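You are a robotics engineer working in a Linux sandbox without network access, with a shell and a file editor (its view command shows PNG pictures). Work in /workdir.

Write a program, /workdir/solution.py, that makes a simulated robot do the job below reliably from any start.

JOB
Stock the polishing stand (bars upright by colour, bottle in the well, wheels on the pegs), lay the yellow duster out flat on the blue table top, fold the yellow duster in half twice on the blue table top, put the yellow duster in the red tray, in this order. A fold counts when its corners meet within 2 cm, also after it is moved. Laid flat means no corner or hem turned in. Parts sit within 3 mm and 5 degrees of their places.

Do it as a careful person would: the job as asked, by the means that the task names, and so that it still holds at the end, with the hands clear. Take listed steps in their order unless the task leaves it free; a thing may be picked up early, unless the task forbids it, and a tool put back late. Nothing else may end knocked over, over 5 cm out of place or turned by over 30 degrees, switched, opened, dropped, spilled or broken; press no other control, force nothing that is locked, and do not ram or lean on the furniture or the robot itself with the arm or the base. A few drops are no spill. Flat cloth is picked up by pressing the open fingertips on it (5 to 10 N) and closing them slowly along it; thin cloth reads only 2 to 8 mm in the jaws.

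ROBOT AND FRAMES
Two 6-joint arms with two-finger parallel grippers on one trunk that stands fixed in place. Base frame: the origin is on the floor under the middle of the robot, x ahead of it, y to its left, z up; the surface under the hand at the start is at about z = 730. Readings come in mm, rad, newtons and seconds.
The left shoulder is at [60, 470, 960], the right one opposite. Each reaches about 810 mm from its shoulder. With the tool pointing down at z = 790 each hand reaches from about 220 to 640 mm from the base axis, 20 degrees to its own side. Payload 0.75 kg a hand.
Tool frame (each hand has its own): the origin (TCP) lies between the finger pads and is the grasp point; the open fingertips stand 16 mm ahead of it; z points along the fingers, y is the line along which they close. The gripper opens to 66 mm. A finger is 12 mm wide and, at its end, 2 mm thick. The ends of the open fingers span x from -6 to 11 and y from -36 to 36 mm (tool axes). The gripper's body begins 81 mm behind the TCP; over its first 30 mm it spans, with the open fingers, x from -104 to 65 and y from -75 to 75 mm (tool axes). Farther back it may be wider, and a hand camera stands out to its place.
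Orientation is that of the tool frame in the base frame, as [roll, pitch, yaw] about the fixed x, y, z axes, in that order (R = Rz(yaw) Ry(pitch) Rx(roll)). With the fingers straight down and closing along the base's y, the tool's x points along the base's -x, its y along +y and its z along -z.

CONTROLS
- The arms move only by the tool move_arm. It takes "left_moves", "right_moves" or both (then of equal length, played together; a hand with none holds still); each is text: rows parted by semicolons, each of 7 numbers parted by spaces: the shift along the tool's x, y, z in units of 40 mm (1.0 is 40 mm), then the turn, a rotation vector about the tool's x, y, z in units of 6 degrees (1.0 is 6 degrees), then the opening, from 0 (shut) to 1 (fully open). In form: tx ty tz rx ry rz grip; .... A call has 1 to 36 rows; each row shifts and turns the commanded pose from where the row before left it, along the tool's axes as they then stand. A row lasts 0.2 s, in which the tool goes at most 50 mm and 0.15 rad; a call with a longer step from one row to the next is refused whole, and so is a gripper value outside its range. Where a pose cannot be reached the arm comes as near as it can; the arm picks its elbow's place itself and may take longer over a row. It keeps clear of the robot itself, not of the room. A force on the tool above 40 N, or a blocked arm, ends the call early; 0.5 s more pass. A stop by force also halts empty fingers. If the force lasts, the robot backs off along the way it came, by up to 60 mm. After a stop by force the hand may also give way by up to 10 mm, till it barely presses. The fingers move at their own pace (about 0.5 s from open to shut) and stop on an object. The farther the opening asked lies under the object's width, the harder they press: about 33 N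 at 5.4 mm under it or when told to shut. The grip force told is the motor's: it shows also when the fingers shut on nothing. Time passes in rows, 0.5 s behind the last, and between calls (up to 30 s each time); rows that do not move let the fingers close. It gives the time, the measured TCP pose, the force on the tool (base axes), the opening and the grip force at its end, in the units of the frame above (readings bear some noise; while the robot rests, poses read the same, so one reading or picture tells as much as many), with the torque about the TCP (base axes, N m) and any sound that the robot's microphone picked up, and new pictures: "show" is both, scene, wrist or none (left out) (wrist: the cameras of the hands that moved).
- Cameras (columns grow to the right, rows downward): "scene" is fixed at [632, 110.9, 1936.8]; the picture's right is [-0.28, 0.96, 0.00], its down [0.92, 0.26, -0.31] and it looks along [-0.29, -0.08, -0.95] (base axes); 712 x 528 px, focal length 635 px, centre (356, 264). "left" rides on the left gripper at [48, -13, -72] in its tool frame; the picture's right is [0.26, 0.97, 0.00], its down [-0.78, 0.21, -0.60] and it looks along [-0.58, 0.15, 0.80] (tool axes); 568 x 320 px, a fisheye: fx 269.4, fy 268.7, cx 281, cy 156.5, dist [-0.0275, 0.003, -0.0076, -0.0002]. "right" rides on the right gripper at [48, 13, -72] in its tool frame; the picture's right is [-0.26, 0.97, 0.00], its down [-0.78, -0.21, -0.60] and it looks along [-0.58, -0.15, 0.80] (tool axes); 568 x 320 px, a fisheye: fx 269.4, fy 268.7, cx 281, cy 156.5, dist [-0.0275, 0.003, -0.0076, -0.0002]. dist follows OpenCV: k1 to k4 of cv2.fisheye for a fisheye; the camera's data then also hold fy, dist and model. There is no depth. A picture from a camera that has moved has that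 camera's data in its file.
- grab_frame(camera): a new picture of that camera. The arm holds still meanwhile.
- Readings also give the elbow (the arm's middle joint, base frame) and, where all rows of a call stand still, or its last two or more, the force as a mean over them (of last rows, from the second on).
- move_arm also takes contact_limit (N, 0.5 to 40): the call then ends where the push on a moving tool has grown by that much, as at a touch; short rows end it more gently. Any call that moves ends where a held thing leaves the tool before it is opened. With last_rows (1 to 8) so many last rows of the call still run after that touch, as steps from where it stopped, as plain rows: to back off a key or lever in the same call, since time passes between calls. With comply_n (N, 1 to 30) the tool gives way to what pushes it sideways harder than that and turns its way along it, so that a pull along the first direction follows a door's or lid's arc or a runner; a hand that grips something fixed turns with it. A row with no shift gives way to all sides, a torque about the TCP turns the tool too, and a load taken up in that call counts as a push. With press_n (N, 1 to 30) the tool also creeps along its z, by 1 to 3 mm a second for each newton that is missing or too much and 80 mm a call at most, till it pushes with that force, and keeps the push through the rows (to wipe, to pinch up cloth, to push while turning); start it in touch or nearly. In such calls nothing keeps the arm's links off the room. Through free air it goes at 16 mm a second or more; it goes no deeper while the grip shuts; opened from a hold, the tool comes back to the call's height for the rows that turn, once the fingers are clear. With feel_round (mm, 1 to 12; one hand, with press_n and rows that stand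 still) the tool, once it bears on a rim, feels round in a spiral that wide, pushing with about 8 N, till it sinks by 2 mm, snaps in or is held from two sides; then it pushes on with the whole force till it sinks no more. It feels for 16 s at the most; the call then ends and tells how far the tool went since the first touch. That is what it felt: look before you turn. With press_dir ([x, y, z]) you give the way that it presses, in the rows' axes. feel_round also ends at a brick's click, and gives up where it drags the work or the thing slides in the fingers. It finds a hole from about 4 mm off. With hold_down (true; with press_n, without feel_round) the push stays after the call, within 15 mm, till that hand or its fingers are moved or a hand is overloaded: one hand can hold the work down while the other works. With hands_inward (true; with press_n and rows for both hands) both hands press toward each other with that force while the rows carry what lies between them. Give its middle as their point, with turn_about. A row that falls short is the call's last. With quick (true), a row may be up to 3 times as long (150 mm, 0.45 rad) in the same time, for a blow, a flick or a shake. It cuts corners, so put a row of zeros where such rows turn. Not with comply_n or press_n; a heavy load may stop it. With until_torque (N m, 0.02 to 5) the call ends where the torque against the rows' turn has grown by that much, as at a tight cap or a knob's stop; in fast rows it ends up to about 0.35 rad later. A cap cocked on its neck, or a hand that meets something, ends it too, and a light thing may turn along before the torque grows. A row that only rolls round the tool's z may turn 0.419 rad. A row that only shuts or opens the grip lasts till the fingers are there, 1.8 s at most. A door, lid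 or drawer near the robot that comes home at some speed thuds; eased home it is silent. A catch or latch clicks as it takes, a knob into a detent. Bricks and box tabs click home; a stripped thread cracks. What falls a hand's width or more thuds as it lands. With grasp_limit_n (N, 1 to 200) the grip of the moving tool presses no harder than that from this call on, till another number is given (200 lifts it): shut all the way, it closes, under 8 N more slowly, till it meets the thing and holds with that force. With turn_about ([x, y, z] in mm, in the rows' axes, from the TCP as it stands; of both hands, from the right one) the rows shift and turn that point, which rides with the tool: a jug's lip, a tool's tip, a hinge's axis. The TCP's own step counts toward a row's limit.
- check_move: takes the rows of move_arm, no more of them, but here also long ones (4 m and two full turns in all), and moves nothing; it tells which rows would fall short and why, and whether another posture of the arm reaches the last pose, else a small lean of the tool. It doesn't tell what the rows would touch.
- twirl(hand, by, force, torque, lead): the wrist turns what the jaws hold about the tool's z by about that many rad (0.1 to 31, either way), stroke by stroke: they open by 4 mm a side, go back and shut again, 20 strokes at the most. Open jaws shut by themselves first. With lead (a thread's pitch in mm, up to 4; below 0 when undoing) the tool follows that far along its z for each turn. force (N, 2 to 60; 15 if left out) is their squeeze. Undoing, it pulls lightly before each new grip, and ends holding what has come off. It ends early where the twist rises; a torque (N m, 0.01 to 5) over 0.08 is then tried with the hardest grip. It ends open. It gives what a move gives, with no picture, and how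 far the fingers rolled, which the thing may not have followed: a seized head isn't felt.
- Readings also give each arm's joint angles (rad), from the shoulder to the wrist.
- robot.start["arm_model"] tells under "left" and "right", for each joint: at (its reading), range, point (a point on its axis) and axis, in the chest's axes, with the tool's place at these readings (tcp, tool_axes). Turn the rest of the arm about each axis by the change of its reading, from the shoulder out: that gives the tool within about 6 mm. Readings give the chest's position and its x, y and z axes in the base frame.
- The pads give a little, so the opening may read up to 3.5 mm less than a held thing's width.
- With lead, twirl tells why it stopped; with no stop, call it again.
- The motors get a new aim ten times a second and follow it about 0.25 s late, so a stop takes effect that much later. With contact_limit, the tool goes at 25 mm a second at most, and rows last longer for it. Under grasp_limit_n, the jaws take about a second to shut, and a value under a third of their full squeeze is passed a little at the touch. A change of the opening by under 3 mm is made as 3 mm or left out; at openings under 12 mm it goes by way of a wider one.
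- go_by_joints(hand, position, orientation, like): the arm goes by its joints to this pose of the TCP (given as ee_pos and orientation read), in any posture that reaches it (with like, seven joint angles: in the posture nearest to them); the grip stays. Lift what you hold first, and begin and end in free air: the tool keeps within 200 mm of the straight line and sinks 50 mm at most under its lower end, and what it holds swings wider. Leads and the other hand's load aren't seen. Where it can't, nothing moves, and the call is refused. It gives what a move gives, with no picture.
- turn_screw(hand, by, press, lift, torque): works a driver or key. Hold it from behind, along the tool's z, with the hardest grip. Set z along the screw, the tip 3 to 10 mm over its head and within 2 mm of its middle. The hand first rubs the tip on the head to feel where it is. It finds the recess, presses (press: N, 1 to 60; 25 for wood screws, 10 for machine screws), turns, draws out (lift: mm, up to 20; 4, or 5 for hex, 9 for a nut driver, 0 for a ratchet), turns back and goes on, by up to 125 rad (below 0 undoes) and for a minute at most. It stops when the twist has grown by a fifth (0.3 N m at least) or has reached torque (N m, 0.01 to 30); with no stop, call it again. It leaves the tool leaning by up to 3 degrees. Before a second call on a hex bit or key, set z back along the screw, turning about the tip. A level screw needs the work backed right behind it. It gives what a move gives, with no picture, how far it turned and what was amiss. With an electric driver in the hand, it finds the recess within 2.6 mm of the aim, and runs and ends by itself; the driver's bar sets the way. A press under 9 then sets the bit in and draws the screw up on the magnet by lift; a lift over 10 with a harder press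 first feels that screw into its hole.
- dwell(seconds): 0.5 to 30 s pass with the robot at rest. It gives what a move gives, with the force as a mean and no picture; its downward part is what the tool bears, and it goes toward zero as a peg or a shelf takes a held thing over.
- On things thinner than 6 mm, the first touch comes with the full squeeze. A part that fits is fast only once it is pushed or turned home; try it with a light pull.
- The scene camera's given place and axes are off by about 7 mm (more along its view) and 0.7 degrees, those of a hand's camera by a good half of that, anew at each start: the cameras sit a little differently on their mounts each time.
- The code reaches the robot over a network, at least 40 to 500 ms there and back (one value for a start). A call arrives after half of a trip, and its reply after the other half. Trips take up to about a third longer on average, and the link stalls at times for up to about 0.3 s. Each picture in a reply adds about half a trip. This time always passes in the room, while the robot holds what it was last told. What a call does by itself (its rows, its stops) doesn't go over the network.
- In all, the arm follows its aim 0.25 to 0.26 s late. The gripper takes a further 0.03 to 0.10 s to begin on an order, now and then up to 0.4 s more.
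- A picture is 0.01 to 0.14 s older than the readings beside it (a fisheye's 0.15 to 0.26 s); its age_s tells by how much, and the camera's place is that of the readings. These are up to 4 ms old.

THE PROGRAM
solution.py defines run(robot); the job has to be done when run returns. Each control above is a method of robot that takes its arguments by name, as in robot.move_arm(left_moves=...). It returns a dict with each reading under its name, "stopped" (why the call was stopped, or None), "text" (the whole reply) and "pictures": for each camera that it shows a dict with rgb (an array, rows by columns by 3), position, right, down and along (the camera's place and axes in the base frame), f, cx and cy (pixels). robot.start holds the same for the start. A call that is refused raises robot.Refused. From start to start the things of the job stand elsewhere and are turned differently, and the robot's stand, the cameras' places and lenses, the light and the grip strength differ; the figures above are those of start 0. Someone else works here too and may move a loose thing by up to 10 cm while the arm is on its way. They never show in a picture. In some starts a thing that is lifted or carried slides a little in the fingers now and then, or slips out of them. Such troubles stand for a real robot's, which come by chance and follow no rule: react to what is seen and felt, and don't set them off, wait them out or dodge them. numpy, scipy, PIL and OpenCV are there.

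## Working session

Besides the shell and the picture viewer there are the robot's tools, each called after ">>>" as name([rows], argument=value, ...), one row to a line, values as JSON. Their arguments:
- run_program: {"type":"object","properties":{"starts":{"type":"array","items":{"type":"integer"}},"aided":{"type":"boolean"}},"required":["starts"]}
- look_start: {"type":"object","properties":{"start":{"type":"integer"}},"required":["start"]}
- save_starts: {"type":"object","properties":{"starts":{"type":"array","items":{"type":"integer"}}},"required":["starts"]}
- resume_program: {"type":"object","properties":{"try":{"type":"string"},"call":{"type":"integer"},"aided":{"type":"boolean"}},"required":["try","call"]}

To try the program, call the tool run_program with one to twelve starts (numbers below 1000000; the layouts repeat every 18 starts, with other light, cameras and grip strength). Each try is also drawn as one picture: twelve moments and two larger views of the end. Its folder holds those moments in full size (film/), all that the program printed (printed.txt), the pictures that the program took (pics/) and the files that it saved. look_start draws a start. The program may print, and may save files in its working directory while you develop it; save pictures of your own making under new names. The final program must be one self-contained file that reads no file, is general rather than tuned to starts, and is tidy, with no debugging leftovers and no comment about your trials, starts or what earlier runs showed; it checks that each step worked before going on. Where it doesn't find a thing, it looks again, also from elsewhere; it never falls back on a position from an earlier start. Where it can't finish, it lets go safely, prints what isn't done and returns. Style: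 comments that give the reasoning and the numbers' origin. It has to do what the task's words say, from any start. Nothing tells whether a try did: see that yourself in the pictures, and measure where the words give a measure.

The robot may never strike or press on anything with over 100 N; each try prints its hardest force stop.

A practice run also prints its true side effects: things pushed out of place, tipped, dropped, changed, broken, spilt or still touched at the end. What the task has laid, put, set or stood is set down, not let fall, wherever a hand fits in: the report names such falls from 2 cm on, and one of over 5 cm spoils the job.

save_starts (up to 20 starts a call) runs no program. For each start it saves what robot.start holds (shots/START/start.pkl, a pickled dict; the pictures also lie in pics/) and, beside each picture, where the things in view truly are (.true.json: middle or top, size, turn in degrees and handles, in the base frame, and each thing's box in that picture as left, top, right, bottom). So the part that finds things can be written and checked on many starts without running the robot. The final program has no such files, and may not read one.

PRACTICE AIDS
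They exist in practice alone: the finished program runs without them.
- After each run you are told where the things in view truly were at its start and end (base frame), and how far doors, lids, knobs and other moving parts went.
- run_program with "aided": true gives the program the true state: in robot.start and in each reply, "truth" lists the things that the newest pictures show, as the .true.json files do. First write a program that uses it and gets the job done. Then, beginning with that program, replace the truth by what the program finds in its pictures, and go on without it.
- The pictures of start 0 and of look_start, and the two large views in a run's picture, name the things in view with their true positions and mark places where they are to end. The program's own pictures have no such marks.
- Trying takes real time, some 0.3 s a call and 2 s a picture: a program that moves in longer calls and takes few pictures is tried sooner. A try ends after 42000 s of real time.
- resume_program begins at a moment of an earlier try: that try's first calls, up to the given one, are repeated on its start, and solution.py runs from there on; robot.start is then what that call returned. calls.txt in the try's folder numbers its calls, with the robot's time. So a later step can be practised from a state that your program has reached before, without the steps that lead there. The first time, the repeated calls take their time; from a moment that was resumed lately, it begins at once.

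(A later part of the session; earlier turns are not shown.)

View /workdir/v/a.png

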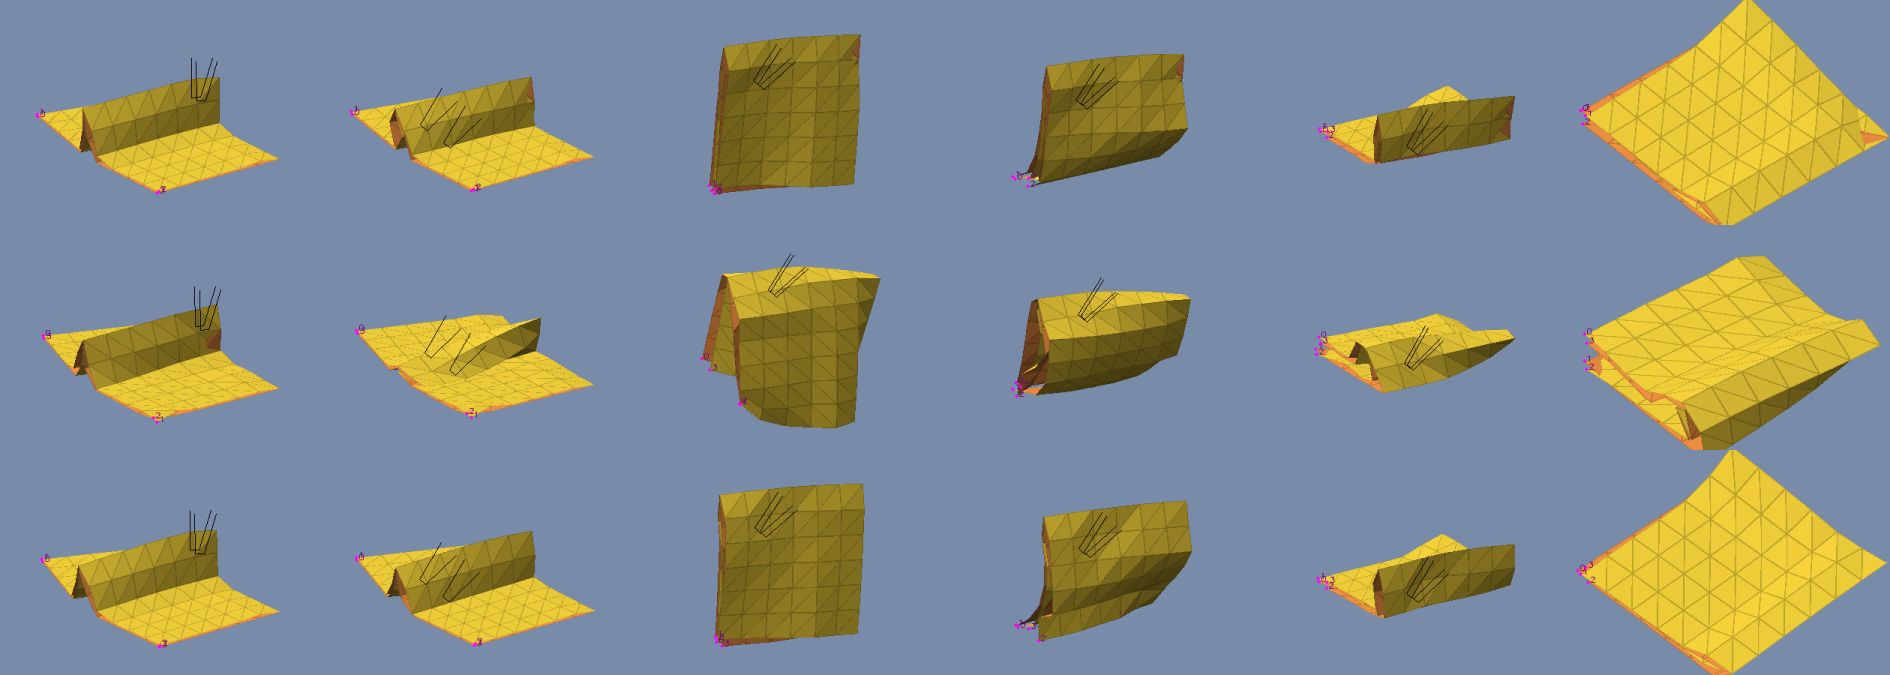

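```bash
cd /workdir; wc -l src/*.py dev/folds.py
```

```text
   103 src/00_head.py
   218 src/10_arm.py
   219 src/20_vision.py
   306 src/30_world.py
   218 src/40_parts.py
    78 src/45_room.py
   365 src/50_stock.py
   232 src/55_cloth.py
   254 src/60_hands.py
   326 src/70_duster.py
   158 src/80_fold.py
    35 src/90_job.py
   236 dev/folds.py
  2748 total
```

```bash
cd /workdir; cat src/80_fold.py; cat src/90_job.py
```

```text
# ---------------------------------------------------------------- folding, and the tray

HALF = SIDE / 2
SPINE_SPAN = 46.0                       # a pinch this wide bends the duster sharply where the first fold is to be
SKEW = -8 * DEG                         # laid so turned, the strip asks for less of the right arm's reach
SPINE_X = PLATFORM_X + 145
SCOOP = 19.0                            # a finger that goes deeper under the packet pushes its layers along


def gliding(arm, stations, speed):
    """A path from where a hand stands through stations. Each has a point for the fingertips and, in degrees,
    the heading, the lean, and how far the fingers trail behind as the hand goes to its left."""
    heading, pitch, back = Rotation.from_matrix(arm.pose.R @ DOWN).as_euler("ZXY", degrees=True)
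    rows = paced([(*tips(arm), heading, -back, -pitch), *((*point, *angles) for point, *angles in stations)], speed)
    return [tips_at(row[:3], *row[3:] * (DEG, DEG, -DEG)) for row in rows[1:]]


def upper_finger(pose):
    """The direction from the lower finger to the upper one."""
    return pose.R[:, 1] * np.sign(pose.R[2, 1])


class Folder(Spreader):

    def fold_across(self, cloth):
        """The first fold. Both hands lift the duster by its middle line, so that the halves hang down evenly
        and no corner is bent in the jaws. Then they draw it back onto the table, with the hems trailing."""
        middle, ahead, _ = cloth.frame()
        corners = cloth.quad()
        right, left = (corners[np.argsort(side * corners @ left_of(ahead))[:2]].mean(0) for side in (1, -1))
        across = unit(left - right)
        centre, width = cloth.chord((left + right) / 2, across, 24)
        pair = self.best_pair(*(self.pinch_options(arm, centre + side * (width / 2 - 8) * across, across, (0,), SPINE_SPAN)
                                for arm, side in zip(self.arms, (1, -1))))
        if not pair:
            self.slide(cloth, -angle_of(ahead), self.bed - (5, 8))
            raise Lost
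        # A little tension, and the slack that the duster lay with, keep the fold straight between the hands.
        apart = self.pinch_both(*pair[1:], SPINE_SPAN, together=True) + 4 + np.clip(0.7 * (SIDE - width), 0, 6)
        # At both ends of the strip there has to be room for a finger: beside the stand, and beside the tray's rim.
        end = np.array([SPINE_X, np.clip(100, self.lane[0] + HALF + 37, self.lane[1] - HALF - 29)])
        hang, way = HALF - SPINE_SPAN / 2 + 3, rot_z(SKEW)[:2, 0]
        # The hems touch down at once and are swept 60 mm along the table, so that they can't turn under.
        # Then the hands come down on the arc on which a chain that drags on the table is just taut.
        start = end + (hang + 60) * way
        lay = [(hang + 48, hang + 2), (hang, 0.86 * hang), (0.72 * hang, 0.72 * hang), (0.45 * hang, 0.56 * hang),
               (0.2 * hang, 0.32 * hang), (3, 22), (0, 9)]
        self.carry_both([at(middle, 0.6 * hang), at(middle, hang + 25), at(start, hang + 25)], apart, 15, yaw=SKEW)
        self.carry_both([at(end + step * way, height) for step, height in lay], apart, 20, yaw=SKEW)
        self.let_go(*self.arms)

    def raise_ruck(self, cloth):
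        """Take the strip by its middle. A plain pinch there gets the top layer only. But at the first fold the layers
        are joined, and lifted by that they rise in a ruck right across the strip, which the jaws can take from the sides."""
        arm, (middle, ahead, _) = self.left, cloth.frame()
        centre, depth = cloth.chord(middle, ahead, 24)
        edge, heading = cloth.chord(centre - (depth / 2 - 25) * ahead, left_of(ahead))[0] - 25 * ahead, angle_of(ahead) / DEG

        def path(*stations):
            return gliding(arm, [(at(edge + step * ahead, height), heading, lean, 0) for step, height, lean in stations], 12)

        self.pinch(arm, tips_at(at(edge + 12 * ahead, 0), heading * DEG), SPINE_SPAN)
        self.bear({arm: path((20, 78, 15), (16, 32, 4.5))})
        # Half open, the jaws keep the ruck upright while they slide along it.
        self.hold_still({arm: [24, 44]}, 2)
        self.play({arm: path((depth / 2, 32, 0), (depth / 2, 9, 0))})
        widths = closing(44, 7)
        self.hold_still({arm: widths}, len(widths), grasp_limit_n=200)
        note("held", arm.width, tips(arm))
        self.check_hold(arm)

    def fold_along(self, cloth):
        """The second fold, made like the first: the left hand hangs the strip from its middle, and lays it toward the tray."""
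        self.raise_ruck(cloth)
        arm, hang = self.left, HALF - 40
        end = np.array([tips(arm)[0] + 10, self.lane[1] - 95])
        # The ends meet the table at a shallow angle, or they would buckle. The fingers trail more and more,
        # so that the piece in the jaws comes to lie ahead of them.
        sweep, trail = next(((sweep, trail) for sweep in (125, 100, 75) for trail in (20, 25, 30)
                             if arm.room(tips_at(at(end - (hang + sweep) * Y, hang), 0, -3 * DEG, -trail * DEG)) > 0.03), (75, 35))
        lay = [(hang + sweep, hang + 35, trail), (hang + sweep - 10, hang + 15, trail), (hang, 0.85 * hang, 20),
               (0.72 * hang, 0.72 * hang, 32), (0.45 * hang, 0.55 * hang, 45), (0.2 * hang, 0.32 * hang, 45), (5, 22, 45), (0, 11, 45)]
        note("sweep", sweep, trail)
        self.bear({arm: line(arm.pose, hovering(arm.pose, hang + 40), 14)})
        self.bear({arm: gliding(arm, [(at(end - step * Y, height), 0, -3, trail) for step, height, trail in lay], 18)})
        # The lower finger stays while the jaws open, and is then drawn out from under the fold.
        upper, widths = upper_finger(arm.pose), np.array([13.0, 22.0])
        self.play({arm: [arm.pose.moved(upper * width / 2) for width in widths]}, {arm: widths})
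        self.go(arm, arm.pose.moved((0, 36, 8)), arm.pose.moved((0, 50, 40)), speed=12)
        self.go(arm, hovering(arm.pose, FLIGHT), speed=20)
        self.park(arm)
        self.pat(self.duster(3 * LAYER))

    def pat(self, cloth):
        """What was in the jaws may still stand up. Both fingertips tip it over, on the arc on which it has to fall."""
        arm, (middle, ahead, size) = self.left, cloth.frame()
        report(self, "unpatted", cloth)  # dbg
        out = left_of(ahead)
        for aside in (-32, 32):
            spot = middle + aside * ahead + (HALF - size[1] / 2 - 20) * out
            path = [tips_at(at(spot - step * out, height), angle_of(-out)) for step, height in ((22, 55), (9, 36), (2, 22), (0, 12), (0, 55))]
            self.fly(arm, path[0], opening=50)
            self.go(arm, *path[1:], speed=12)

    def scoop(self, cloth):
        """Take the packet by the middle of its second fold, which bulges so that a slanting finger slides under it."""
        arm, (middle, ahead, size) = self.left, cloth.frame()
        out, widths = np.r_[left_of(ahead), 0], closing(40, 7)
        # Any lower, the fingertip would stick on the table.
        shut = tips_at(at(middle, 4.5) + (size[1] / 2 - SCOOP) * out, angle_of(ahead), -8 * DEG, -38 * DEG)
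        gaping = shut.moved(20 * upper_finger(shut))
        before = gaping.moved((SCOOP + 10) * out)
        note("scoop", arm.room(before), arm.room(shut), self.obstacles().clearance(before(hand_points(40))))
        self.fly(arm, before.raised(60), opening=40)
        self.go(arm, before.raised(4), speed=15)
        self.settle({arm: before})
        self.go(arm, gaping, speed=6)
        self.play({arm: [shut.moved(max(width, 6) / 2 * upper_finger(shut)) for width in widths]}, {arm: widths})
        note("held", arm.width)
        self.check_hold(arm)

    def into_tray(self, cloth):
        """Draw the packet over the rim into the tray. Hung up, its layers would shift on each other."""
        self.scoop(cloth)
        arm, way, heading = self.left, self.tray.R[:2, 1], self.tray.yaw / DEG
        end = self.tray.p[:2] + (HALF / 2 - SCOOP + 10) * way
        stations = [(at(tips(arm)[:2] + 12 * way, 40), angle_of(cloth.frame()[1]) / DEG, -8, 38)]
        stations += [(at(end - step * way, height), heading, -8, trail)
                     for step, height, trail in ((170, 70, 30), (70, 70, 28), (15, 36, 28), (0, 15, 25))]
        self.bear({arm: gliding(arm, stations, 14)})
        self.let_go(arm)

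    def in_tray(self, cloth):
        return np.abs(self.tray.inv()(np.c_[cloth.outline, np.zeros(len(cloth.outline))])[:, :2]).max() < TRAY_HALF

    def fold_and_stow(self, cloth):
        """Take the flat duster through both folds and into the tray. False if it has to be spread anew."""
        # Each step with the height at which the outline then lies, and the test that it has to pass.
        steps = [(self.fold_across, 2 * LAYER, lambda cloth: cloth.folded(SIDE)),
                 (self.fold_along, 3 * LAYER, lambda cloth: cloth.folded(HALF)),
                 (self.into_tray, 3 * LAYER + TRAY_FLOOR, lambda cloth: cloth.folded(HALF) and self.in_tray(cloth))]
        as_before = lambda cloth: cloth.flat(BLUNT + 4)
        for step, height, worked in steps:
            for _ in range(4):
                try:
                    step(cloth)
                except Lost:
                    note("LOST", step.__name__, [l.split(", in ")[1] for l in traceback.format_exc().split("\n") if ", in " in l][1:])
                    pass
                self.release()
                cloth = self.duster(height)
                report(self, step.__name__, cloth, worked(cloth))  # dbg
                if worked(cloth) or not as_before(cloth):
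                    break
            if not worked(cloth):
                return False
            as_before = worked
        return True
# ---------------------------------------------------------------- the job

def see_to_stand(world):
    """Stock the stand. Returns what isn't done."""
    try:
        world.stock()
    except Failed as reason:
        world.park()
        return [str(reason)]
    return []


def see_to_duster(world):
    """Spread, fold and stow the duster, anew if a fold comes out untidy. Returns what isn't done."""
    try:
        while not world.fold_and_stow(world.spread()):
            pass
    except (Failed, Lost):
        return ["the duster is not folded twice and in the tray"]
    return []


def run(robot):
    world = Folder(robot)
    try:
        world.calibrate()
        if not any(world.find_tray(world.look()) for _ in range(3)):
            raise Failed("the tray was not found")
        see_to_stand(world)
        # The duster has been swung about beside the stand, so that is checked once more in the end.
        undone = see_to_duster(world) + see_to_stand(world)
    except (Failed, robot.Refused) as reason:
        undone = ["the job: %s" % reason]
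    for words in undone:
        print("Not done:", words)
```

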